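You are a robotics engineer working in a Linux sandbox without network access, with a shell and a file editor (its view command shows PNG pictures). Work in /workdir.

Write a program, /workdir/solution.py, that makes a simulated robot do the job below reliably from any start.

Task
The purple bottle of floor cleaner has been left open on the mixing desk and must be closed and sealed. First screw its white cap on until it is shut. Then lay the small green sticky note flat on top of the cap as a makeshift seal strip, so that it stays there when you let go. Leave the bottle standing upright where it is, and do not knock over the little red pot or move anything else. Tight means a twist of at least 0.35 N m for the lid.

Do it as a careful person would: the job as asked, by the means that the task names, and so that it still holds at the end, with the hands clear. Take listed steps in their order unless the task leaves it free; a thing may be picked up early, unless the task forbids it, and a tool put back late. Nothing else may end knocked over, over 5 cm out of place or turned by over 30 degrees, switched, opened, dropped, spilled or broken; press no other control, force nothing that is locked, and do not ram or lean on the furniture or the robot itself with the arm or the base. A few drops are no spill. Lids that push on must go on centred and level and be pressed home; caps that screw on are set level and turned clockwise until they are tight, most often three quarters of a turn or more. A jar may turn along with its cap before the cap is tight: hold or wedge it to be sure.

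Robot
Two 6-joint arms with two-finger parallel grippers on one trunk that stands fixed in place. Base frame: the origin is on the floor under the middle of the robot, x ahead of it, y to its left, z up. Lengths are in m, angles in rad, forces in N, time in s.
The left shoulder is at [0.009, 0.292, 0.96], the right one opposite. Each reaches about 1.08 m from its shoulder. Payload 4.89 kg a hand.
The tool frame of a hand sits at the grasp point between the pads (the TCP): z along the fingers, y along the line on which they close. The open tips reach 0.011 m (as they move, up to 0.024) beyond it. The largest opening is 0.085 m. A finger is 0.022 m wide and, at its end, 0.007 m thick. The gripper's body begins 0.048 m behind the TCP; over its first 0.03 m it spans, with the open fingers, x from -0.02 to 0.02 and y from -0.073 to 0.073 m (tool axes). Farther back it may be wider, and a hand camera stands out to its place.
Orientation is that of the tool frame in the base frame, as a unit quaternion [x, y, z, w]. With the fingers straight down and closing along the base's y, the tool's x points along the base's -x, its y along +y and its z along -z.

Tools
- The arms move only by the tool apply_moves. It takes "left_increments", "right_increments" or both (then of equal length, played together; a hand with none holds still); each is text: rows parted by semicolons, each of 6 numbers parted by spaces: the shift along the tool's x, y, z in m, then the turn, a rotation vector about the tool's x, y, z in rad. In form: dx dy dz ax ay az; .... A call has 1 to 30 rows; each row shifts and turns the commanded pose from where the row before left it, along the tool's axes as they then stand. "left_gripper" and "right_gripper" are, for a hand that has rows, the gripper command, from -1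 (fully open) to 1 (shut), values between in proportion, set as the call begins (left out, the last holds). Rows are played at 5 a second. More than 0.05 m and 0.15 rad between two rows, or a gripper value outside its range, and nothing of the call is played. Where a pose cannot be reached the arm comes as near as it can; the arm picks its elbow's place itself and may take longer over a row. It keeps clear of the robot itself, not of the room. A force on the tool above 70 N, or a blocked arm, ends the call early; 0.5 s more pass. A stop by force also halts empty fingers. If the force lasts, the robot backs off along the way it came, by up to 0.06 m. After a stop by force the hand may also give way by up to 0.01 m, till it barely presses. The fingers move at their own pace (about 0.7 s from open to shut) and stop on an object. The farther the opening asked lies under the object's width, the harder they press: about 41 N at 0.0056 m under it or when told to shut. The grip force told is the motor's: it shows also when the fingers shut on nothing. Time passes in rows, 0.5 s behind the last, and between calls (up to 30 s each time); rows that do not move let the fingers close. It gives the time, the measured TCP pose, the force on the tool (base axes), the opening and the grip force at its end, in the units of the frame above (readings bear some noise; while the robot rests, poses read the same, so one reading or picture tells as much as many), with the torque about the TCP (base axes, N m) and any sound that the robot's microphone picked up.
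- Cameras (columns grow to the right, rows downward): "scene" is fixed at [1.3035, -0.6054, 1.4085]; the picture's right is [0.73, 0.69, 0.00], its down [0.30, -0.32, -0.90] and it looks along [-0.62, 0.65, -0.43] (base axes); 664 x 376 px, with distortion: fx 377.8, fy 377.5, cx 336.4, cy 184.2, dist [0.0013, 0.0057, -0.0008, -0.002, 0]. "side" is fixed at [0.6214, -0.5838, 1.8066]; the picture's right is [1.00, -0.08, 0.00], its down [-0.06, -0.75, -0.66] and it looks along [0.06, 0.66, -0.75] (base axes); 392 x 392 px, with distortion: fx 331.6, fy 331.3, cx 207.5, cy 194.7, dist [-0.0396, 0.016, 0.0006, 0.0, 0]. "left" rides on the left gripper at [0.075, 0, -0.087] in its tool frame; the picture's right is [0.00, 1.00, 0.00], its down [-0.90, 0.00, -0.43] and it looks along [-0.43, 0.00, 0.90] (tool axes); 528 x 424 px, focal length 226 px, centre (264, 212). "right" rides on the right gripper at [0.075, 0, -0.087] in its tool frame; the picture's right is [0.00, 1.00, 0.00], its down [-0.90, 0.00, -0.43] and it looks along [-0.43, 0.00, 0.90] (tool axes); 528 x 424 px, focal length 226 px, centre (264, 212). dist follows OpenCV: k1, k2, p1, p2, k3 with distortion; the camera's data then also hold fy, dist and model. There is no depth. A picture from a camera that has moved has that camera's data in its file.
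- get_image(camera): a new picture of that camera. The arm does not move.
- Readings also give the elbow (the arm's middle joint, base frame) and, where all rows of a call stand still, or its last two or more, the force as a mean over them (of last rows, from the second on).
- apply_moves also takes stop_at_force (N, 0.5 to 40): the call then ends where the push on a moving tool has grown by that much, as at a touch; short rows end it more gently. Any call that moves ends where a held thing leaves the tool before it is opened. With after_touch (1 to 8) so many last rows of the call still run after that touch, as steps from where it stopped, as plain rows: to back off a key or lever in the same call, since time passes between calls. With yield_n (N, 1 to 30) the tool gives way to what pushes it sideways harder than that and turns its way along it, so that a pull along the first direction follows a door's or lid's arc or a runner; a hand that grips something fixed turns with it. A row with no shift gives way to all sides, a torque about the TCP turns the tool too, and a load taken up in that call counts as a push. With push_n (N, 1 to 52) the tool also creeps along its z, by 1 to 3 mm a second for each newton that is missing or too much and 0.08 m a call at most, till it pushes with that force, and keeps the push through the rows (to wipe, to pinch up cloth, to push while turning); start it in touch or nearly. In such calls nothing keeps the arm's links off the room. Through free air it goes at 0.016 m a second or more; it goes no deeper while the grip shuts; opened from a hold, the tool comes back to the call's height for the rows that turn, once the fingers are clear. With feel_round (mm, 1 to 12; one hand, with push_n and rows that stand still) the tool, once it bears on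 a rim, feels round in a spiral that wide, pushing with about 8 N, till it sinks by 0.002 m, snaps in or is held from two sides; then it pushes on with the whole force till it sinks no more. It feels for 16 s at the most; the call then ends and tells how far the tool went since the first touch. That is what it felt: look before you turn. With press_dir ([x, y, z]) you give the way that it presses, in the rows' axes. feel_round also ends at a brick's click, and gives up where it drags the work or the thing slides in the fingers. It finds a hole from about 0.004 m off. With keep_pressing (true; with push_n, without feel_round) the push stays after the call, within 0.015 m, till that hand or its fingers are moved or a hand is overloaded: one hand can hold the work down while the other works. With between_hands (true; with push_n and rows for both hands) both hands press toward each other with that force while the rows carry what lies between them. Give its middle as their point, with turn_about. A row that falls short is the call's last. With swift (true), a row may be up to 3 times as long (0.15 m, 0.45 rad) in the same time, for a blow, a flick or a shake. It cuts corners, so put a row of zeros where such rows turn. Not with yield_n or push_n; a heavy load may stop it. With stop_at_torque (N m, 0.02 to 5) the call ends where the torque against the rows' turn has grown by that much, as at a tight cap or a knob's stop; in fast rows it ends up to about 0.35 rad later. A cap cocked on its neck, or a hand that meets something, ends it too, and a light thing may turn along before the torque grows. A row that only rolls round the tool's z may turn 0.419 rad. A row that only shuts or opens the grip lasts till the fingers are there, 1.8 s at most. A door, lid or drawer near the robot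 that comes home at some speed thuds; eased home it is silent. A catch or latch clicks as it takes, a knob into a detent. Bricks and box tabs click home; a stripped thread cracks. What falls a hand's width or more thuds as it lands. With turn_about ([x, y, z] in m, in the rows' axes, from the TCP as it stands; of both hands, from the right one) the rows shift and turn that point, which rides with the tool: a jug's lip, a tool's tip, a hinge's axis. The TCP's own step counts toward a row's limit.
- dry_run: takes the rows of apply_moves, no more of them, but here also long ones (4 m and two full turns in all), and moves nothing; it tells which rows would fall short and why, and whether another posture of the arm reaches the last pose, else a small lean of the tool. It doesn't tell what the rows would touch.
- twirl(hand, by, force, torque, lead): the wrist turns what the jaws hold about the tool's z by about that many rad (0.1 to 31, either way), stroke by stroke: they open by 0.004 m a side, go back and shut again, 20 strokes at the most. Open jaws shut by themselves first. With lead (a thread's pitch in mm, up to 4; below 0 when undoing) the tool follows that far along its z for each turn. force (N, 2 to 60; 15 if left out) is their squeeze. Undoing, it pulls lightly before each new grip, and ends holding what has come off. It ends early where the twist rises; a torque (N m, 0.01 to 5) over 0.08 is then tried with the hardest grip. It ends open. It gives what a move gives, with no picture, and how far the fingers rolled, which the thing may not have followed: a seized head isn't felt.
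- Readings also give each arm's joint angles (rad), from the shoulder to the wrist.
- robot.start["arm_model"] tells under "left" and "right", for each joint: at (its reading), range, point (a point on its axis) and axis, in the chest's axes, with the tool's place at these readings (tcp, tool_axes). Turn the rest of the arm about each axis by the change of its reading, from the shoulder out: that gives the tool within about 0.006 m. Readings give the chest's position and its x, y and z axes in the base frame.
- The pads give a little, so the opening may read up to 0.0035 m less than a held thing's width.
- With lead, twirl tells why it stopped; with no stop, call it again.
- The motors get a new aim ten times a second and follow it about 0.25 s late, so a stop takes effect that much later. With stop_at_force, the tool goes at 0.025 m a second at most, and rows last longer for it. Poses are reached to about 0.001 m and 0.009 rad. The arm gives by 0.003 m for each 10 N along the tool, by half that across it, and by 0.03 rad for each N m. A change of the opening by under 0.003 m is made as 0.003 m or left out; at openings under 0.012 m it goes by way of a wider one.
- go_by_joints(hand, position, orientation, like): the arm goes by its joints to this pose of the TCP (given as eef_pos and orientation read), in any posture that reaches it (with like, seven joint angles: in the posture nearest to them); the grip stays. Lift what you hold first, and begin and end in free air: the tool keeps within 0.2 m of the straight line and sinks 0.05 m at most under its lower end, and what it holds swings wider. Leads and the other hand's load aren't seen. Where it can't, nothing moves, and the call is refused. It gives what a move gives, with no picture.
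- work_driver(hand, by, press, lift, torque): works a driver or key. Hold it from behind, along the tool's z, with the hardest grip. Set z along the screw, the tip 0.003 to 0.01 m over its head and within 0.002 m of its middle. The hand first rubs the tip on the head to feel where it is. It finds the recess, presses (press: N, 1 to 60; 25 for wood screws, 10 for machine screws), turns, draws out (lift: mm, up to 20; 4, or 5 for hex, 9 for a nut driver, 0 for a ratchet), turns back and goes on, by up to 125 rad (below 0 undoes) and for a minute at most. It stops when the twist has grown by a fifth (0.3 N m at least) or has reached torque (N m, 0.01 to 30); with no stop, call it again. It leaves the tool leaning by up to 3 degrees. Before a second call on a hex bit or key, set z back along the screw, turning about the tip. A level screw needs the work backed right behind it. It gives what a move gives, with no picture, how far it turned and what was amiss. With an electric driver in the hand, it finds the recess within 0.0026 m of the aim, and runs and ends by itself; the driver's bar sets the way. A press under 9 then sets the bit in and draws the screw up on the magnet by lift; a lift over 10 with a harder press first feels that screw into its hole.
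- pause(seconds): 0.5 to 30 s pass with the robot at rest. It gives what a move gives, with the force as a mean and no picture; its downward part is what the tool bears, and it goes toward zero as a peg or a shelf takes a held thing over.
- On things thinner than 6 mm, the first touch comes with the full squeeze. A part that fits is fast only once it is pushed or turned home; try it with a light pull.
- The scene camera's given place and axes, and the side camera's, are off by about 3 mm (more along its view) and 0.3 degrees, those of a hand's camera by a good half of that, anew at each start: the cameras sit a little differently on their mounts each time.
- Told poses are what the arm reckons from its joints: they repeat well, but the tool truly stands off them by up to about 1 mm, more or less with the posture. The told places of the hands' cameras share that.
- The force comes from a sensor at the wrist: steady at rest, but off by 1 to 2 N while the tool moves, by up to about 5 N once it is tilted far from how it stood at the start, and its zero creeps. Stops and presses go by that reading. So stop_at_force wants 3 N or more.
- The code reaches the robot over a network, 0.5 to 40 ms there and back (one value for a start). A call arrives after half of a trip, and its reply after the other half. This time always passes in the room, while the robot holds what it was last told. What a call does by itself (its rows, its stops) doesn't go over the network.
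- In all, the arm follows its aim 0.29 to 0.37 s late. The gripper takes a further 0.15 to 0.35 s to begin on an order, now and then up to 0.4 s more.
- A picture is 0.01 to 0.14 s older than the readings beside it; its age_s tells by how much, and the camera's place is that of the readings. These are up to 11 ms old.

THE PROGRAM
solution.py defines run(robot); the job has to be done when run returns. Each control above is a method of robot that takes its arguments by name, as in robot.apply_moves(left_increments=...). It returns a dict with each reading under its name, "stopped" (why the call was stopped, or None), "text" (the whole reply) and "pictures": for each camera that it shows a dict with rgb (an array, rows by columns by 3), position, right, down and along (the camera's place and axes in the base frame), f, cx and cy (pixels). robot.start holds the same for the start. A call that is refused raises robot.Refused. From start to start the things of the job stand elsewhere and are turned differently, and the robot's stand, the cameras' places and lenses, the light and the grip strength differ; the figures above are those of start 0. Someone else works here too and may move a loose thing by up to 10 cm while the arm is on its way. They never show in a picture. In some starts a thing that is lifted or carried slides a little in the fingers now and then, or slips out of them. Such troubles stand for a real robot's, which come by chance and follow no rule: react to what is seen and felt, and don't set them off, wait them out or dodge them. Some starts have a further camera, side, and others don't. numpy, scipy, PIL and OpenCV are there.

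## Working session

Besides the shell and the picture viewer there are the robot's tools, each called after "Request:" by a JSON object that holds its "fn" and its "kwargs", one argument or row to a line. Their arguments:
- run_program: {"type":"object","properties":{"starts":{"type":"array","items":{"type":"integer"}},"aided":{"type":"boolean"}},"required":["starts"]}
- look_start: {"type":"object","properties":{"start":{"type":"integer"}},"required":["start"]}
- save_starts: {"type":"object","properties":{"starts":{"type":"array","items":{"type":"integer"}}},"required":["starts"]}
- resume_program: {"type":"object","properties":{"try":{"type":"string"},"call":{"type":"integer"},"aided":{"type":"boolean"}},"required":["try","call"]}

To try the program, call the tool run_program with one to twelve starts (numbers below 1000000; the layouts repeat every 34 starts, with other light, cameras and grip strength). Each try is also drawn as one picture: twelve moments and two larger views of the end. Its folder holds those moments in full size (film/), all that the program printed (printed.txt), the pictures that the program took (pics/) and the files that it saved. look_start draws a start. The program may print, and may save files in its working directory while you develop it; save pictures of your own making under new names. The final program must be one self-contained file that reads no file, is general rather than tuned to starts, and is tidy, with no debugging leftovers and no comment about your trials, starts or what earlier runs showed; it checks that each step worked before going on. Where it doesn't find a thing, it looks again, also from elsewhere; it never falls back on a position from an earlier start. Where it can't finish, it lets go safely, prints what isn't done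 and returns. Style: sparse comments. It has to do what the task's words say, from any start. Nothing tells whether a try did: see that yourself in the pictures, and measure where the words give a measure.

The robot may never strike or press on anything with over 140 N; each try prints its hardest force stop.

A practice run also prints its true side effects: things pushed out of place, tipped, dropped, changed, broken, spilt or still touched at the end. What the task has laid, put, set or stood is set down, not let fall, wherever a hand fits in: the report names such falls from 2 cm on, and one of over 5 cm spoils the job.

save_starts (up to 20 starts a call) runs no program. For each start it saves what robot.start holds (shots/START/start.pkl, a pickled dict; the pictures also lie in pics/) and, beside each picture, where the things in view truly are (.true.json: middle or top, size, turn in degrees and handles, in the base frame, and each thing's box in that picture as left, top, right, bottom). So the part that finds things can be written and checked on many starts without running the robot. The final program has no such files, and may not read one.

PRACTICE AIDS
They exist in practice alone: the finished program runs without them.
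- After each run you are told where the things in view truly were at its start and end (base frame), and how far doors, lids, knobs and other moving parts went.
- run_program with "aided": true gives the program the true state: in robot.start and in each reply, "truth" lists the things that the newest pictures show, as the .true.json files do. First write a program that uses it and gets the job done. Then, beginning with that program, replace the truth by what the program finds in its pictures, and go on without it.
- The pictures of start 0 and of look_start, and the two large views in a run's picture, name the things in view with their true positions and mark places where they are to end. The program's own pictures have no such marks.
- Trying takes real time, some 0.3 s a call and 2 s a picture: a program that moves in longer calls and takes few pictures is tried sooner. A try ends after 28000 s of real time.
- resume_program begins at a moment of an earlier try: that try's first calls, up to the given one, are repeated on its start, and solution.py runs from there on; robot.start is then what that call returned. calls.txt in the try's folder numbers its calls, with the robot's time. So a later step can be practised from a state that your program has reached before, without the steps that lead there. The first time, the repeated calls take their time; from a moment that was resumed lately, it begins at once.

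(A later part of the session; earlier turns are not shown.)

View /workdir/v/k.png

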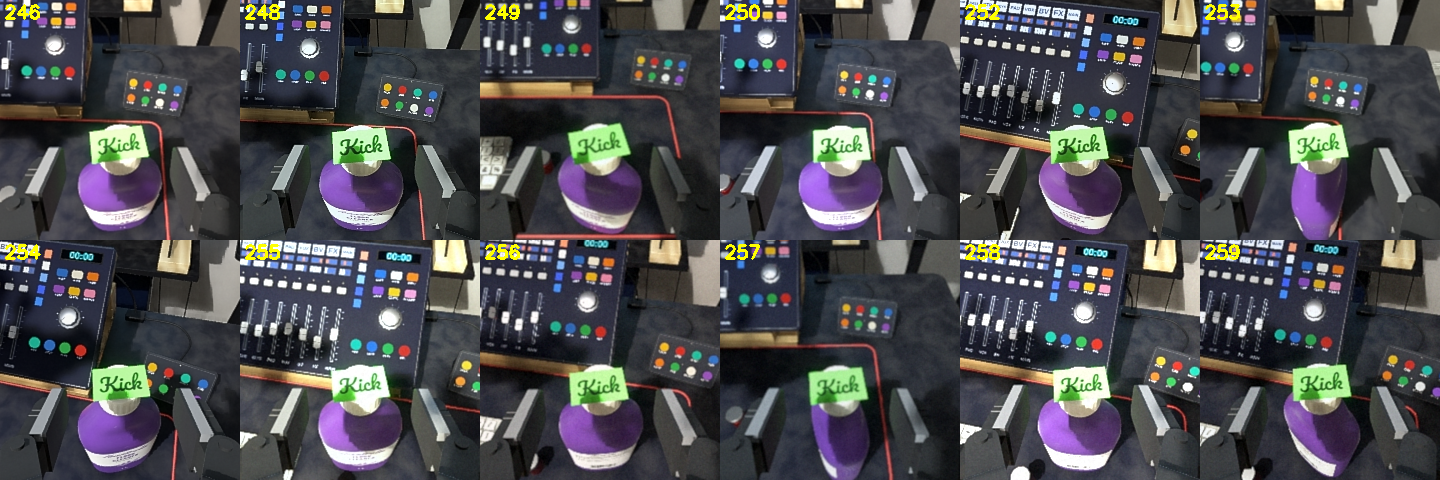

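Request:
{"fn": "run_program", "kwargs": {
  "starts": [260,261,262,263,264,267,268,269,270,271,244,265]
}}

```text
start 260: the program ran to its end; ended at 311 s after 209 calls; force stops 0; side effects: none; picture: runs/058_start260/film.png
truly, at the start (base frame, m): cleaner bottle middle [0.805, -0.046, 0.968], turned 155.0 degrees; sticky note middle [0.735, 0.113, 0.894], turned -45.0 degrees; lid middle [0.962, -0.141, 0.853], turned -45.0 degrees; computer keyboard middle [0.572, 0.294, 0.851], turned -45.0 degrees
truly, at the end (base frame, m): cleaner bottle middle [0.802, -0.044, 0.968], turned 141.0 degrees; sticky note middle [0.803, -0.045, 1.096], turned -40.0 degrees; lid middle [0.802, -0.044, 1.084], turned 40.0 degrees; earplug pot middle [0.734, 0.115, 0.869], turned -45.0 degrees; controller rewind button middle [0.885, 0.275, 0.956], slid to -0.0 (shut 0.0, open 0.003); controller stop button middle [0.905, 0.255, 0.956], slid to -0.0 (shut 0.0, open 0.003); reverb fader middle [0.833, 0.318, 0.956], slid to 0.025 (shut 0.0, open 0.085); controller play button middle [0.925, 0.236, 0.956], slid to -0.0 (shut 0.0, open 0.003); master fader middle [0.863, 0.309, 0.965], slid to 0.042 (shut 0.0, open 0.085); controller record button middle [0.945, 0.216, 0.956], slid to -0.0 (shut 0.0, open 0.003); backing fader middle [0.82, 0.344, 0.961], slid to 0.0352 (shut 0.0, open 0.085); jog wheel middle [0.954, 0.269, 0.986], turned to 0.0 degrees (shut 0.0, open 270.0); vocal fader middle [0.805, 0.367, 0.965], slid to 0.042 (shut 0.0, open 0.085); pad fader middle [0.783, 0.384, 0.962], slid to 0.0377 (shut 0.0, open 0.085); desk mat middle [0.633, 0.261, 0.842], turned -45.0 degrees; keys fader middle [0.76, 0.4, 0.959], slid to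 0.0318 (shut 0.0, open 0.085)
truly, parts that move: controller stop button slides from 0 (shut) to 3 (open) mm: -0 at the start, -0 to -0 on the way, -0 at the end; controller rewind button slides from 0 (shut) to 3 (open) mm: -0 at the start, -0 to -0 on the way, -0 at the end; controller play button slides from 0 (shut) to 3 (open) mm: -0 at the start, -0 to -0 on the way, -0 at the end; controller record button slides from 0 (shut) to 3 (open) mm: -0 at the start, -0 to -0 on the way, -0 at the end; reverb fader slides from 0 (shut) to 85 (open) mm: 25.5 at the start, 25 to 25.5 on the way, 25 at the end; master fader slides from 0 (shut) to 85 (open) mm: 42.5 at the start, 42 to 42.5 on the way, 42 at the end; backing fader slides from 0 (shut) to 85 (open) mm: 35.7 at the start, 35.2 to 35.7 on the way, 35.2 at the end; jog wheel turns from 0 (shut) to 270 (open) degrees: 0 at the start, 0 to 0 on the way, 0 at the end
The cap is tight and the note lies on it.

start 261: the program ran to its end; ended at 302 s after 198 calls; force stops 0; side effects: none; picture: runs/058_start261/film.png
truly, at the start (base frame, m): cleaner bottle middle [0.91, -0.018, 0.968], turned -110.0 degrees; sticky note middle [0.735, 0.113, 0.894], turned -45.0 degrees; lid middle [0.962, -0.141, 0.853], turned -45.0 degrees
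truly, at the end (base frame, m): cleaner bottle middle [0.91, -0.016, 0.968], turned -111.0 degrees; sticky note middle [0.911, -0.016, 1.096], turned -35.0 degrees; lid middle [0.91, -0.016, 1.084], turned 55.0 degrees; controller play button middle [0.925, 0.235, 0.956], slid to -0.0 (shut 0.0, open 0.003); controller record button middle [0.945, 0.215, 0.956], slid to -0.0 (shut 0.0, open 0.003); controller stop button middle [0.905, 0.255, 0.956], slid to -0.0 (shut 0.0, open 0.003); controller rewind button middle [0.886, 0.275, 0.956], slid to -0.0 (shut 0.0, open 0.003); jog wheel middle [0.955, 0.269, 0.986], turned to 0.0 degrees (shut 0.0, open 270.0); earplug pot middle [0.736, 0.113, 0.869], turned -45.0 degrees; master fader middle [0.863, 0.308, 0.965], slid to 0.042 (shut 0.0, open 0.085); reverb fader middle [0.834, 0.318, 0.956], slid to 0.025 (shut 0.0, open 0.085); controller bounce button middle [1.003, 0.278, 1.007], slid to -0.0 (shut 0.0, open 0.003); controller click button middle [0.984, 0.298, 1.007], slid to -0.0 (shut 0.0, open 0.003); controller loop button middle [0.964, 0.318, 1.007], slid to -0.0 (shut 0.0, open 0.003); backing fader middle [0.82, 0.343, 0.961], slid to 0.0352 (shut 0.0, open 0.085); master mute button middle [0.913, 0.359, 1.003], slid to -0.0 (shut 0.0, open 0.003)
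truly, parts that move: controller record button slides from 0 (shut) to 3 (open) mm: -0 at the start, -0 to -0 on the way, -0 at the end; controller play button slides from 0 (shut) to 3 (open) mm: -0 at the start, -0 to -0 on the way, -0 at the end; controller stop button slides from 0 (shut) to 3 (open) mm: -0 at the start, -0 to -0 on the way, -0 at the end; controller rewind button slides from 0 (shut) to 3 (open) mm: -0 at the start, -0 to -0 on the way, -0 at the end; jog wheel turns from 0 (shut) to 270 (open) degrees: 0 at the start, 0 to 0 on the way, 0 at the end; master fader slides from 0 (shut) to 85 (open) mm: 42.5 at the start, 42 to 42.5 on the way, 42 at the end; reverb fader slides from 0 (shut) to 85 (open) mm: 25.5 at the start, 25 to 25.5 on the way, 25 at the end; controller bounce button slides from 0 (shut) to 3 (open) mm: -0 at the start, -0 to -0 on the way, -0 at the end
The cap is tight and the note lies on it.

start 262: the program ran to its end; ended at 399 s after 261 calls; force stops 0; side effects: none; picture: runs/058_start262/film.png
truly, at the start (base frame, m): cleaner bottle middle [0.898, 0.075, 0.968], turned -10.0 degrees; sticky note middle [0.771, 0.078, 0.894], turned -45.0 degrees; lid middle [0.997, -0.176, 0.853], turned -45.0 degrees; computer keyboard middle [0.607, 0.258, 0.851], turned -45.0 degrees
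truly, at the end (base frame, m): cleaner bottle middle [0.897, 0.073, 0.968], turned -24.0 degrees; sticky note middle [0.895, 0.072, 1.096], turned -29.0 degrees; lid middle [0.897, 0.073, 1.084], turned 52.0 degrees; reverb fader middle [0.869, 0.283, 0.956], slid to 0.0247 (shut 0.0, open 0.085); master fader middle [0.898, 0.273, 0.964], slid to 0.0417 (shut 0.0, open 0.085); backing fader middle [0.855, 0.308, 0.961], slid to 0.0349 (shut 0.0, open 0.085); controller rewind button middle [0.921, 0.24, 0.956], slid to -0.0 (shut 0.0, open 0.003); vocal fader middle [0.84, 0.332, 0.964], slid to 0.0417 (shut 0.0, open 0.085); controller stop button middle [0.941, 0.22, 0.956], slid to -0.0 (shut 0.0, open 0.003); pad fader middle [0.818, 0.349, 0.962], slid to 0.0375 (shut 0.0, open 0.085); controller play button middle [0.96, 0.2, 0.956], slid to -0.0 (shut 0.0, open 0.003); master mute button middle [0.949, 0.324, 1.003], slid to -0.0 (shut 0.0, open 0.003); reverb mute button middle [0.929, 0.343, 1.003], slid to -0.0 (shut 0.0, open 0.003); backing mute button middle [0.91, 0.363, 1.003], slid to -0.0 (shut 0.0, open 0.003); jog wheel middle [0.99, 0.234, 0.986], turned to 0.0 degrees (shut 0.0, open 270.0); keys fader middle [0.795, 0.364, 0.959], slid to 0.0315 (shut 0.0, open 0.085)
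truly, parts that move: reverb fader slides from 0 (shut) to 85 (open) mm: 25.5 at the start, 24.7 to 25.5 on the way, 24.7 at the end; master fader slides from 0 (shut) to 85 (open) mm: 42.5 at the start, 41.7 to 42.5 on the way, 41.7 at the end; backing fader slides from 0 (shut) to 85 (open) mm: 35.7 at the start, 34.9 to 35.7 on the way, 34.9 at the end; controller rewind button slides from 0 (shut) to 3 (open) mm: -0 at the start, -0 to -0 on the way, -0 at the end; vocal fader slides from 0 (shut) to 85 (open) mm: 42.5 at the start, 41.7 to 42.5 on the way, 41.7 at the end; controller stop button slides from 0 (shut) to 3 (open) mm: -0 at the start, -0 to -0 on the way, -0 at the end; pad fader slides from 0 (shut) to 85 (open) mm: 38.2 at the start, 37.5 to 38.2 on the way, 37.5 at the end; controller play button slides from 0 (shut) to 3 (open) mm: -0 at the start, -0 to -0 on the way, -0 at the end
Setback: the right hand stopped in row 6 (right hand): the held thing left the tool; the commanded pose is now the measured one
Setback: the right hand stopped in row 6 (right hand): the held thing left the tool; the commanded pose is now the measured one
The cap is tight and the note lies on it.

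start 263: the program ran to its end; ended at 356 s after 197 calls; force stops 0; side effects: none; picture: runs/058_start263/film.png
truly, at the start (base frame, m): cleaner bottle middle [0.893, 0.042, 0.968], turned -84.0 degrees; sticky note middle [0.771, 0.078, 0.894], turned -45.0 degrees; lid middle [0.997, -0.176, 0.853], turned -45.0 degrees
truly, at the end (base frame, m): cleaner bottle middle [0.9, 0.036, 0.968], turned -51.0 degrees; sticky note middle [0.901, 0.036, 1.096], turned -32.0 degrees; lid middle [0.9, 0.036, 1.084], turned 85.0 degrees; master fader middle [0.899, 0.273, 0.964], slid to 0.0418 (shut 0.0, open 0.085); reverb fader middle [0.869, 0.283, 0.956], slid to 0.0248 (shut 0.0, open 0.085); controller rewind button middle [0.921, 0.24, 0.956], slid to -0.0 (shut 0.0, open 0.003); backing fader middle [0.855, 0.308, 0.961], slid to 0.035 (shut 0.0, open 0.085); controller stop button middle [0.941, 0.22, 0.956], slid to -0.0 (shut 0.0, open 0.003); controller play button middle [0.96, 0.2, 0.956], slid to -0.0 (shut 0.0, open 0.003); vocal fader middle [0.84, 0.332, 0.964], slid to 0.0418 (shut 0.0, open 0.085); jog wheel middle [0.99, 0.234, 0.986], turned to 0.0 degrees (shut 0.0, open 270.0); controller record button middle [0.98, 0.181, 0.956], slid to -0.0 (shut 0.0, open 0.003); pad fader middle [0.818, 0.349, 0.962], slid to 0.0376 (shut 0.0, open 0.085); master mute button middle [0.949, 0.324, 1.003], slid to -0.0 (shut 0.0, open 0.003); reverb mute button middle [0.929, 0.343, 1.003], slid to -0.0 (shut 0.0, open 0.003); earplug pot middle [0.771, 0.079, 0.869], turned -45.0 degrees
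truly, parts that move: master fader slides from 0 (shut) to 85 (open) mm: 42.5 at the start, 41.8 to 42.5 on the way, 41.8 at the end; reverb fader slides from 0 (shut) to 85 (open) mm: 25.5 at the start, 24.8 to 25.5 on the way, 24.8 at the end; controller rewind button slides from 0 (shut) to 3 (open) mm: -0 at the start, -0 to -0 on the way, -0 at the end; backing fader slides from 0 (shut) to 85 (open) mm: 35.7 at the start, 35 to 35.7 on the way, 35 at the end; controller stop button slides from 0 (shut) to 3 (open) mm: -0 at the start, -0 to -0 on the way, -0 at the end; controller play button slides from 0 (shut) to 3 (open) mm: -0 at the start, -0 to -0 on the way, -0 at the end; vocal fader slides from 0 (shut) to 85 (open) mm: 42.5 at the start, 41.8 to 42.5 on the way, 41.8 at the end; jog wheel turns from 0 (shut) to 270 (open) degrees: 0 at the start, 0 to 0 on the way, 0 at the end
The cap is tight and the note lies on it.

start 264: the program ran to its end; ended at 324 s after 194 calls; force stops 0; side effects: none; picture: runs/058_start264/film.png
truly, at the start (base frame, m): cleaner bottle middle [0.806, -0.072, 0.968], turned 47.0 degrees; sticky note middle [0.771, 0.078, 0.894], turned -45.0 degrees; lid middle [0.997, -0.176, 0.853], turned -45.0 degrees
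truly, at the end (base frame, m): cleaner bottle middle [0.804, -0.072, 0.968], turned 47.0 degrees; sticky note middle [0.801, -0.072, 1.096], turned -41.0 degrees; lid middle [0.804, -0.072, 1.084], turned 57.0 degrees; earplug pot middle [0.77, 0.078, 0.869], turned -45.0 degrees; reverb fader middle [0.869, 0.283, 0.956], slid to 0.0249 (shut 0.0, open 0.085); controller rewind button middle [0.921, 0.24, 0.956], slid to -0.0 (shut 0.0, open 0.003); master fader middle [0.899, 0.273, 0.964], slid to 0.0419 (shut 0.0, open 0.085); controller stop button middle [0.941, 0.22, 0.956], slid to -0.0 (shut 0.0, open 0.003); backing fader middle [0.856, 0.308, 0.961], slid to 0.0351 (shut 0.0, open 0.085); controller play button middle [0.96, 0.2, 0.956], slid to -0.0 (shut 0.0, open 0.003); desk mat middle [0.668, 0.226, 0.842], turned -45.0 degrees; vocal fader middle [0.84, 0.332, 0.964], slid to 0.0419 (shut 0.0, open 0.085); controller record button middle [0.98, 0.18, 0.956], slid to -0.0 (shut 0.0, open 0.003); pad fader middle [0.818, 0.349, 0.962], slid to 0.0377 (shut 0.0, open 0.085); jog wheel middle [0.99, 0.234, 0.986], turned to 0.0 degrees (shut 0.0, open 270.0); keys fader middle [0.795, 0.364, 0.959], slid to 0.0317 (shut 0.0, open 0.085)
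truly, parts that move: reverb fader slides from 0 (shut) to 85 (open) mm: 25.5 at the start, 24.9 to 25.5 on the way, 24.9 at the end; controller rewind button slides from 0 (shut) to 3 (open) mm: -0 at the start, -0 to -0 on the way, -0 at the end; master fader slides from 0 (shut) to 85 (open) mm: 42.5 at the start, 41.9 to 42.5 on the way, 41.9 at the end; controller stop button slides from 0 (shut) to 3 (open) mm: -0 at the start, -0 to -0 on the way, -0 at the end; backing fader slides from 0 (shut) to 85 (open) mm: 35.7 at the start, 35.1 to 35.7 on the way, 35.1 at the end; controller play button slides from 0 (shut) to 3 (open) mm: -0 at the start, -0 to -0 on the way, -0 at the end; vocal fader slides from 0 (shut) to 85 (open) mm: 42.5 at the start, 41.9 to 42.5 on the way, 41.9 at the end; controller record button slides from 0 (shut) to 3 (open) mm: -0 at the start, -0 to -0 on the way, -0 at the end
The cap is tight and the note lies on it.

start 267: the program ran to its end; ended at 316 s after 203 calls; force stops 0; side effects: none; picture: runs/058_start267/film.png
truly, at the start (base frame, m): cleaner bottle middle [0.856, 0.006, 0.968], turned 93.0 degrees; sticky note middle [0.771, 0.148, 0.894], turned -45.0 degrees; lid middle [0.997, -0.106, 0.853], turned -45.0 degrees
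truly, at the end (base frame, m): cleaner bottle middle [0.861, 0.005, 0.968], turned 106.0 degrees; sticky note middle [0.861, 0.005, 1.096], turned -36.0 degrees; lid middle [0.861, 0.005, 1.084], turned 60.0 degrees; earplug pot middle [0.771, 0.149, 0.869], turned -46.0 degrees; controller stop button middle [0.941, 0.29, 0.956], slid to -0.0 (shut 0.0, open 0.003); controller rewind button middle [0.921, 0.31, 0.956], slid to -0.0 (shut 0.0, open 0.003); controller play button middle [0.961, 0.271, 0.956], slid to -0.0 (shut 0.0, open 0.003); master fader middle [0.899, 0.344, 0.965], slid to 0.042 (shut 0.0, open 0.085); reverb fader middle [0.869, 0.353, 0.956], slid to 0.025 (shut 0.0, open 0.085); controller record button middle [0.98, 0.251, 0.956], slid to -0.0 (shut 0.0, open 0.003); backing fader middle [0.856, 0.379, 0.961], slid to 0.0352 (shut 0.0, open 0.085); jog wheel middle [0.99, 0.304, 0.986], turned to 0.0 degrees (shut 0.0, open 270.0); vocal fader middle [0.84, 0.402, 0.965], slid to 0.042 (shut 0.0, open 0.085); pad fader middle [0.818, 0.419, 0.962], slid to 0.0377 (shut 0.0, open 0.085); controller loop button middle [0.999, 0.353, 1.007], slid to -0.0 (shut 0.0, open 0.003); master mute button middle [0.949, 0.394, 1.003], slid to -0.0 (shut 0.0, open 0.003)
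truly, parts that move: controller stop button slides from 0 (shut) to 3 (open) mm: -0 at the start, -0 to -0 on the way, -0 at the end; controller rewind button slides from 0 (shut) to 3 (open) mm: -0 at the start, -0 to -0 on the way, -0 at the end; controller play button slides from 0 (shut) to 3 (open) mm: -0 at the start, -0 to -0 on the way, -0 at the end; reverb fader slides from 0 (shut) to 85 (open) mm: 25.5 at the start, 25 to 25.5 on the way, 25 at the end; master fader slides from 0 (shut) to 85 (open) mm: 42.5 at the start, 42 to 42.5 on the way, 42 at the end; controller record button slides from 0 (shut) to 3 (open) mm: -0 at the start, -0 to -0 on the way, -0 at the end; backing fader slides from 0 (shut) to 85 (open) mm: 35.7 at the start, 35.2 to 35.7 on the way, 35.2 at the end; jog wheel turns from 0 (shut) to 270 (open) degrees: 0 at the start, 0 to 0 on the way, 0 at the end
The cap is tight and the note lies on it.

start 268: the program ran to its end; ended at 301 s after 199 calls; force stops 0; side effects: none; picture: runs/058_start268/film.png
truly, at the start (base frame, m): cleaner bottle middle [0.889, -0.109, 0.968], turned 22.0 degrees; sticky note middle [0.771, 0.078, 0.894], turned -45.0 degrees; lid middle [0.997, -0.176, 0.853], turned -45.0 degrees
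truly, at the end (base frame, m): cleaner bottle middle [0.894, -0.114, 0.968], turned -1.0 degrees; sticky note middle [0.895, -0.115, 1.096], turned -40.0 degrees; lid middle [0.894, -0.115, 1.084], turned 38.0 degrees; earplug pot middle [0.772, 0.077, 0.869], turned -45.0 degrees; controller record button middle [0.98, 0.18, 0.956], slid to -0.0 (shut 0.0, open 0.003); controller play button middle [0.96, 0.2, 0.956], slid to -0.0 (shut 0.0, open 0.003); controller stop button middle [0.941, 0.22, 0.956], slid to -0.0 (shut 0.0, open 0.003); controller rewind button middle [0.921, 0.24, 0.956], slid to -0.0 (shut 0.0, open 0.003); jog wheel middle [0.99, 0.234, 0.986], turned to 0.0 degrees (shut 0.0, open 270.0); master fader middle [0.899, 0.273, 0.965], slid to 0.042 (shut 0.0, open 0.085); reverb fader middle [0.869, 0.283, 0.956], slid to 0.025 (shut 0.0, open 0.085); backing fader middle [0.856, 0.308, 0.961], slid to 0.0352 (shut 0.0, open 0.085); controller bounce button middle [1.039, 0.243, 1.007], slid to -0.0 (shut 0.0, open 0.003); controller click button middle [1.019, 0.263, 1.007], slid to -0.0 (shut 0.0, open 0.003); controller loop button middle [0.999, 0.283, 1.007], slid to -0.0 (shut 0.0, open 0.003); vocal fader middle [0.84, 0.332, 0.965], slid to 0.042 (shut 0.0, open 0.085)
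truly, parts that move: controller play button slides from 0 (shut) to 3 (open) mm: -0 at the start, -0 to -0 on the way, -0 at the end; controller record button slides from 0 (shut) to 3 (open) mm: -0 at the start, -0 to -0 on the way, -0 at the end; controller stop button slides from 0 (shut) to 3 (open) mm: -0 at the start, -0 to -0 on the way, -0 at the end; controller rewind button slides from 0 (shut) to 3 (open) mm: -0 at the start, -0 to -0 on the way, -0 at the end; master fader slides from 0 (shut) to 85 (open) mm: 42.5 at the start, 42 to 42.5 on the way, 42 at the end; jog wheel turns from 0 (shut) to 270 (open) degrees: 0 at the start, 0 to 0 on the way, 0 at the end; reverb fader slides from 0 (shut) to 85 (open) mm: 25.5 at the start, 25 to 25.5 on the way, 25 at the end; backing fader slides from 0 (shut) to 85 (open) mm: 35.7 at the start, 35.2 to 35.7 on the way, 35.2 at the end
The cap is tight and the note lies on it.

start 269: the program ran to its end; ended at 331 s after 211 calls; force stops 0; side effects: none; picture: runs/058_start269/film.png
truly, at the start (base frame, m): cleaner bottle middle [0.923, 0.063, 0.968], turned -149.0 degrees; sticky note middle [0.7, 0.148, 0.894], turned -45.0 degrees; lid middle [0.926, -0.106, 0.853], turned -45.0 degrees
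truly, at the end (base frame, m): cleaner bottle middle [0.935, 0.055, 0.968], turned 154.0 degrees; sticky note middle [0.937, 0.055, 1.096], turned -29.0 degrees; lid middle [0.935, 0.055, 1.084], turned -8.0 degrees; controller record button middle [0.91, 0.251, 0.956], slid to -0.0 (shut 0.0, open 0.003); controller play button middle [0.89, 0.271, 0.956], slid to -0.0 (shut 0.0, open 0.003); jog wheel middle [0.919, 0.304, 0.986], turned to 0.0 degrees (shut 0.0, open 270.0); controller stop button middle [0.87, 0.29, 0.956], slid to -0.0 (shut 0.0, open 0.003); controller rewind button middle [0.85, 0.31, 0.956], slid to -0.0 (shut 0.0, open 0.003); controller bounce button middle [0.968, 0.314, 1.007], slid to -0.0 (shut 0.0, open 0.003); controller click button middle [0.948, 0.333, 1.007], slid to -0.0 (shut 0.0, open 0.003); master fader middle [0.828, 0.344, 0.964], slid to 0.0419 (shut 0.0, open 0.085); controller loop button middle [0.929, 0.353, 1.007], slid to -0.0 (shut 0.0, open 0.003); controller undo button middle [0.986, 0.332, 1.023], slid to -0.0 (shut 0.0, open 0.003); controller mark button middle [0.967, 0.352, 1.023], slid to -0.0 (shut 0.0, open 0.003); controller save button middle [0.947, 0.371, 1.023], slid to -0.0 (shut 0.0, open 0.003); reverb fader middle [0.798, 0.353, 0.956], slid to 0.0249 (shut 0.0, open 0.085)
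truly, parts that move: controller record button slides from 0 (shut) to 3 (open) mm: -0 at the start, -0 to -0 on the way, -0 at the end; controller play button slides from 0 (shut) to 3 (open) mm: -0 at the start, -0 to -0 on the way, -0 at the end; jog wheel turns from 0 (shut) to 270 (open) degrees: 0 at the start, 0 to 0 on the way, 0 at the end; controller stop button slides from 0 (shut) to 3 (open) mm: -0 at the start, -0 to -0 on the way, -0 at the end; controller rewind button slides from 0 (shut) to 3 (open) mm: -0 at the start, -0 to -0 on the way, -0 at the end; controller bounce button slides from 0 (shut) to 3 (open) mm: -0 at the start, -0 to -0 on the way, -0 at the end; controller click button slides from 0 (shut) to 3 (open) mm: -0 at the start, -0 to -0 on the way, -0 at the end; master fader slides from 0 (shut) to 85 (open) mm: 42.5 at the start, 41.9 to 42.5 on the way, 41.9 at the end
The cap is tight and the note lies on it.

start 270: the program ran to its end; ended at 399 s after 257 calls; force stops 0; side effects: none; picture: runs/058_start270/film.png
truly, at the start (base frame, m): cleaner bottle middle [0.807, -0.005, 0.968], turned -5.0 degrees; sticky note middle [0.735, 0.113, 0.894], turned -45.0 degrees; lid middle [0.962, -0.141, 0.853], turned -45.0 degrees; computer keyboard middle [0.572, 0.294, 0.851], turned -45.0 degrees; desk mat middle [0.633, 0.261, 0.842], turned -45.0 degrees
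truly, at the end (base frame, m): cleaner bottle middle [0.802, -0.001, 0.968], turned -24.0 degrees; sticky note middle [0.803, -0.001, 1.096], turned -36.0 degrees; lid middle [0.802, -0.001, 1.084], turned 41.0 degrees; earplug pot middle [0.735, 0.113, 0.869], turned -45.0 degrees; reverb fader middle [0.833, 0.318, 0.956], slid to 0.0247 (shut 0.0, open 0.085); master fader middle [0.863, 0.309, 0.964], slid to 0.0417 (shut 0.0, open 0.085); controller rewind button middle [0.885, 0.275, 0.956], slid to -0.0 (shut 0.0, open 0.003); controller stop button middle [0.905, 0.255, 0.956], slid to -0.0 (shut 0.0, open 0.003); backing fader middle [0.82, 0.343, 0.961], slid to 0.0349 (shut 0.0, open 0.085); controller play button middle [0.925, 0.236, 0.956], slid to -0.0 (shut 0.0, open 0.003); vocal fader middle [0.805, 0.367, 0.964], slid to 0.0417 (shut 0.0, open 0.085); controller record button middle [0.945, 0.216, 0.956], slid to -0.0 (shut 0.0, open 0.003); pad fader middle [0.783, 0.384, 0.962], slid to 0.0375 (shut 0.0, open 0.085); jog wheel middle [0.955, 0.269, 0.986], turned to 0.0 degrees (shut 0.0, open 270.0); keys fader middle [0.76, 0.4, 0.959], slid to 0.0315 (shut 0.0, open 0.085); desk mat middle [0.632, 0.261, 0.842], turned -45.0 degrees
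truly, parts that move: reverb fader slides from 0 (shut) to 85 (open) mm: 25.5 at the start, 24.7 to 25.5 on the way, 24.7 at the end; master fader slides from 0 (shut) to 85 (open) mm: 42.5 at the start, 41.7 to 42.5 on the way, 41.7 at the end; controller rewind button slides from 0 (shut) to 3 (open) mm: -0 at the start, -0 to -0 on the way, -0 at the end; backing fader slides from 0 (shut) to 85 (open) mm: 35.7 at the start, 34.9 to 35.7 on the way, 34.9 at the end; controller stop button slides from 0 (shut) to 3 (open) mm: -0 at the start, -0 to -0 on the way, -0 at the end; vocal fader slides from 0 (shut) to 85 (open) mm: 42.5 at the start, 41.7 to 42.5 on the way, 41.7 at the end; controller play button slides from 0 (shut) to 3 (open) mm: -0 at the start, -0 to -0 on the way, -0 at the end; pad fader slides from 0 (shut) to 85 (open) mm: 38.2 at the start, 37.5 to 38.2 on the way, 37.5 at the end
Setback: the right hand stopped in row 1 (right hand): the held thing left the tool; the commanded pose is now the measured one
Setback: the right hand stopped in row 6 (right hand): the held thing left the tool; the commanded pose is now the measured one
The cap is tight and the note lies on it.

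start 271: the program ran to its end; ended at 290 s after 189 calls; force stops 0; side effects: none; picture: runs/058_start271/film.png
truly, at the start (base frame, m): cleaner bottle middle [0.918, 0.075, 0.968], turned -124.0 degrees; sticky note middle [0.7, 0.149, 0.894], turned -45.0 degrees; lid middle [0.926, -0.106, 0.853], turned -45.0 degrees; computer keyboard middle [0.537, 0.329, 0.851], turned -45.0 degrees; desk mat middle [0.597, 0.296, 0.842], turned -45.0 degrees; earplug pot middle [0.7, 0.149, 0.869], turned -45.0 degrees
truly, at the end (base frame, m): cleaner bottle middle [0.918, 0.075, 0.968], turned -123.0 degrees; sticky note middle [0.915, 0.075, 1.096], turned -29.0 degrees; lid middle [0.918, 0.075, 1.084], turned 52.0 degrees; controller play button middle [0.89, 0.271, 0.956], slid to -0.0 (shut 0.0, open 0.003); controller record button middle [0.91, 0.251, 0.956], slid to -0.0 (shut 0.0, open 0.003); controller stop button middle [0.87, 0.291, 0.956], slid to -0.0 (shut 0.0, open 0.003); jog wheel middle [0.919, 0.305, 0.986], turned to 0.0 degrees (shut 0.0, open 270.0); controller rewind button middle [0.85, 0.31, 0.956], slid to -0.0 (shut 0.0, open 0.003); master fader middle [0.828, 0.344, 0.965], slid to 0.042 (shut 0.0, open 0.085); controller click button middle [0.948, 0.334, 1.007], slid to -0.0 (shut 0.0, open 0.003); controller bounce button middle [0.968, 0.314, 1.007], slid to -0.0 (shut 0.0, open 0.003); controller loop button middle [0.928, 0.354, 1.007], slid to -0.0 (shut 0.0, open 0.003); reverb fader middle [0.798, 0.353, 0.956], slid to 0.025 (shut 0.0, open 0.085); controller mark button middle [0.966, 0.352, 1.023], slid to -0.0 (shut 0.0, open 0.003); controller undo button middle [0.986, 0.332, 1.023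], slid to -0.0 (shut 0.0, open 0.003); controller save button middle [0.947, 0.372, 1.023], slid to -0.0 (shut 0.0, open 0.003)
truly, parts that move: controller play button slides from 0 (shut) to 3 (open) mm: -0 at the start, -0 to -0 on the way, -0 at the end; controller record button slides from 0 (shut) to 3 (open) mm: -0 at the start, -0 to -0 on the way, -0 at the end; controller stop button slides from 0 (shut) to 3 (open) mm: -0 at the start, -0 to -0 on the way, -0 at the end; jog wheel turns from 0 (shut) to 270 (open) degrees: 0 at the start, 0 to 0 on the way, 0 at the end; controller rewind button slides from 0 (shut) to 3 (open) mm: -0 at the start, -0 to -0 on the way, -0 at the end; master fader slides from 0 (shut) to 85 (open) mm: 42.5 at the start, 42 to 42.5 on the way, 42 at the end; controller click button slides from 0 (shut) to 3 (open) mm: -0 at the start, -0 to -0 on the way, -0 at the end; controller bounce button slides from 0 (shut) to 3 (open) mm: -0 at the start, -0 to -0 on the way, -0 at the end
The cap is tight and the note lies on it.

start 244: the program ran to its end; ended at 313 s after 205 calls; force stops 0; side effects: none; picture: runs/058_start244/film.png
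truly, at the start (base frame, m): cleaner bottle middle [0.689, 0.031, 0.968], turned 127.0 degrees; sticky note middle [0.735, 0.113, 0.894], turned -45.0 degrees; lid middle [0.962, -0.141, 0.853], turned -45.0 degrees
truly, at the end (base frame, m): cleaner bottle middle [0.689, 0.032, 0.968], turned 131.0 degrees; sticky note middle [0.689, 0.032, 1.096], turned -4.0 degrees; lid middle [0.689, 0.032, 1.084], turned 54.0 degrees; earplug pot middle [0.736, 0.114, 0.869], turned -45.0 degrees; reverb fader middle [0.833, 0.318, 0.956], slid to 0.025 (shut 0.0, open 0.085); backing fader middle [0.82, 0.344, 0.961], slid to 0.0352 (shut 0.0, open 0.085); desk mat middle [0.633, 0.261, 0.842], turned -45.0 degrees; master fader middle [0.863, 0.309, 0.965], slid to 0.042 (shut 0.0, open 0.085); vocal fader middle [0.805, 0.367, 0.965], slid to 0.042 (shut 0.0, open 0.085); pad fader middle [0.783, 0.384, 0.962], slid to 0.0377 (shut 0.0, open 0.085); controller rewind button middle [0.885, 0.275, 0.956], slid to -0.0 (shut 0.0, open 0.003); computer keyboard middle [0.572, 0.294, 0.851], turned -45.0 degrees; keys fader middle [0.76, 0.4, 0.959], slid to 0.0318 (shut 0.0, open 0.085); controller stop button middle [0.905, 0.255, 0.956], slid to -0.0 (shut 0.0, open 0.003); guitar fader middle [0.741, 0.42, 0.96], slid to 0.0335 (shut 0.0, open 0.085); controller play button middle [0.925, 0.236, 0.956], slid to -0.0 (shut 0.0, open 0.003)
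truly, parts that move: reverb fader slides from 0 (shut) to 85 (open) mm: 25.5 at the start, 25 to 25.5 on the way, 25 at the end; backing fader slides from 0 (shut) to 85 (open) mm: 35.7 at the start, 35.2 to 35.7 on the way, 35.2 at the end; pad fader slides from 0 (shut) to 85 (open) mm: 38.2 at the start, 37.7 to 38.2 on the way, 37.7 at the end; keys fader slides from 0 (shut) to 85 (open) mm: 32.3 at the start, 31.8 to 32.3 on the way, 31.8 at the end; vocal fader slides from 0 (shut) to 85 (open) mm: 42.5 at the start, 42 to 42.5 on the way, 42 at the end; guitar fader slides from 0 (shut) to 85 (open) mm: 34 at the start, 33.5 to 34 on the way, 33.5 at the end; master fader slides from 0 (shut) to 85 (open) mm: 42.5 at the start, 42 to 42.5 on the way, 42 at the end; bass fader slides from 0 (shut) to 85 (open) mm: 42.5 at the start, 42 to 42.5 on the way, 42 at the end
The cap is tight and the note lies on it.

start 265: the program ran to its end; ended at 270 s after 173 calls; force stops 0; side effects: floor cleaner tipped; floor cleaner on the floor; floor cleaner/cap on the floor; floor cleaner was pushed out of place; picture: runs/058_start265/film.png
truly, at the start (base frame, m): cleaner bottle middle [0.472, -0.484, 0.968], turned -168.0 degrees; sticky note middle [0.55, -0.39, 0.894], turned -90.0 degrees; lid middle [0.53, -0.73, 0.853], turned -90.0 degrees; earplug pot middle [0.55, -0.39, 0.869], turned -90.0 degrees
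truly, at the end (base frame, m): cleaner bottle middle [0.245, -0.332, 0.031], turned 96.0 degrees; sticky note middle [0.55, -0.391, 0.894], turned -90.0 degrees; lid middle [0.362, -0.319, 0.031], turned 96.0 degrees; earplug pot middle [0.55, -0.391, 0.869], turned -90.0 degrees; reverb fader middle [0.764, -0.315, 0.956], slid to 0.0249 (shut 0.0, open 0.085); controller rewind button middle [0.771, -0.382, 0.956], slid to -0.0 (shut 0.0, open 0.003); master fader middle [0.779, -0.342, 0.964], slid to 0.0419 (shut 0.0, open 0.085); controller stop button middle [0.771, -0.41, 0.956], slid to -0.0 (shut 0.0, open 0.003); desk mat middle [0.582, -0.214, 0.842], turned -90.0 degrees; backing fader middle [0.773, -0.287, 0.961], slid to 0.0351 (shut 0.0, open 0.085); controller play button middle [0.771, -0.438, 0.956], slid to -0.0 (shut 0.0, open 0.003); vocal fader middle [0.779, -0.26, 0.964], slid to 0.0419 (shut 0.0, open 0.085); controller record button middle [0.771, -0.466, 0.956], slid to -0.0 (shut 0.0, open 0.003); computer keyboard middle [0.562, -0.148, 0.851], turned -90.0 degrees; pad fader middle [0.775, -0.232, 0.962], slid to 0.0376 (shut 0.0, open 0.085); keys fader middle [0.77, -0.205, 0.959], slid to 0.0317 (shut 0.0, open 0.085)
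truly, parts that move: reverb fader slides from 0 (shut) to 85 (open) mm: 25.5 at the start, 24.9 to 25.5 on the way, 24.9 at the end; backing fader slides from 0 (shut) to 85 (open) mm: 35.7 at the start, 35.1 to 35.7 on the way, 35.1 at the end; master fader slides from 0 (shut) to 85 (open) mm: 42.5 at the start, 41.9 to 42.5 on the way, 41.9 at the end; controller rewind button slides from 0 (shut) to 3 (open) mm: -0 at the start, -0 to -0 on the way, -0 at the end; controller stop button slides from 0 (shut) to 3 (open) mm: -0 at the start, -0 to -0 on the way, -0 at the end; controller play button slides from 0 (shut) to 3 (open) mm: -0 at the start, -0 to -0 on the way, -0 at the end; controller record button slides from 0 (shut) to 3 (open) mm: -0 at the start, -0 to -0 on the way, -0 at the end; vocal fader slides from 0 (shut) to 85 (open) mm: 42.5 at the start, 41.9 to 42.5 on the way, 41.9 at the end
Setback: the cap is not seen on the neck
Setback: the cap is not seen on the neck
Not done: the cap is not tight; the note is not on the cap (the cap is not seen on the neck).
```

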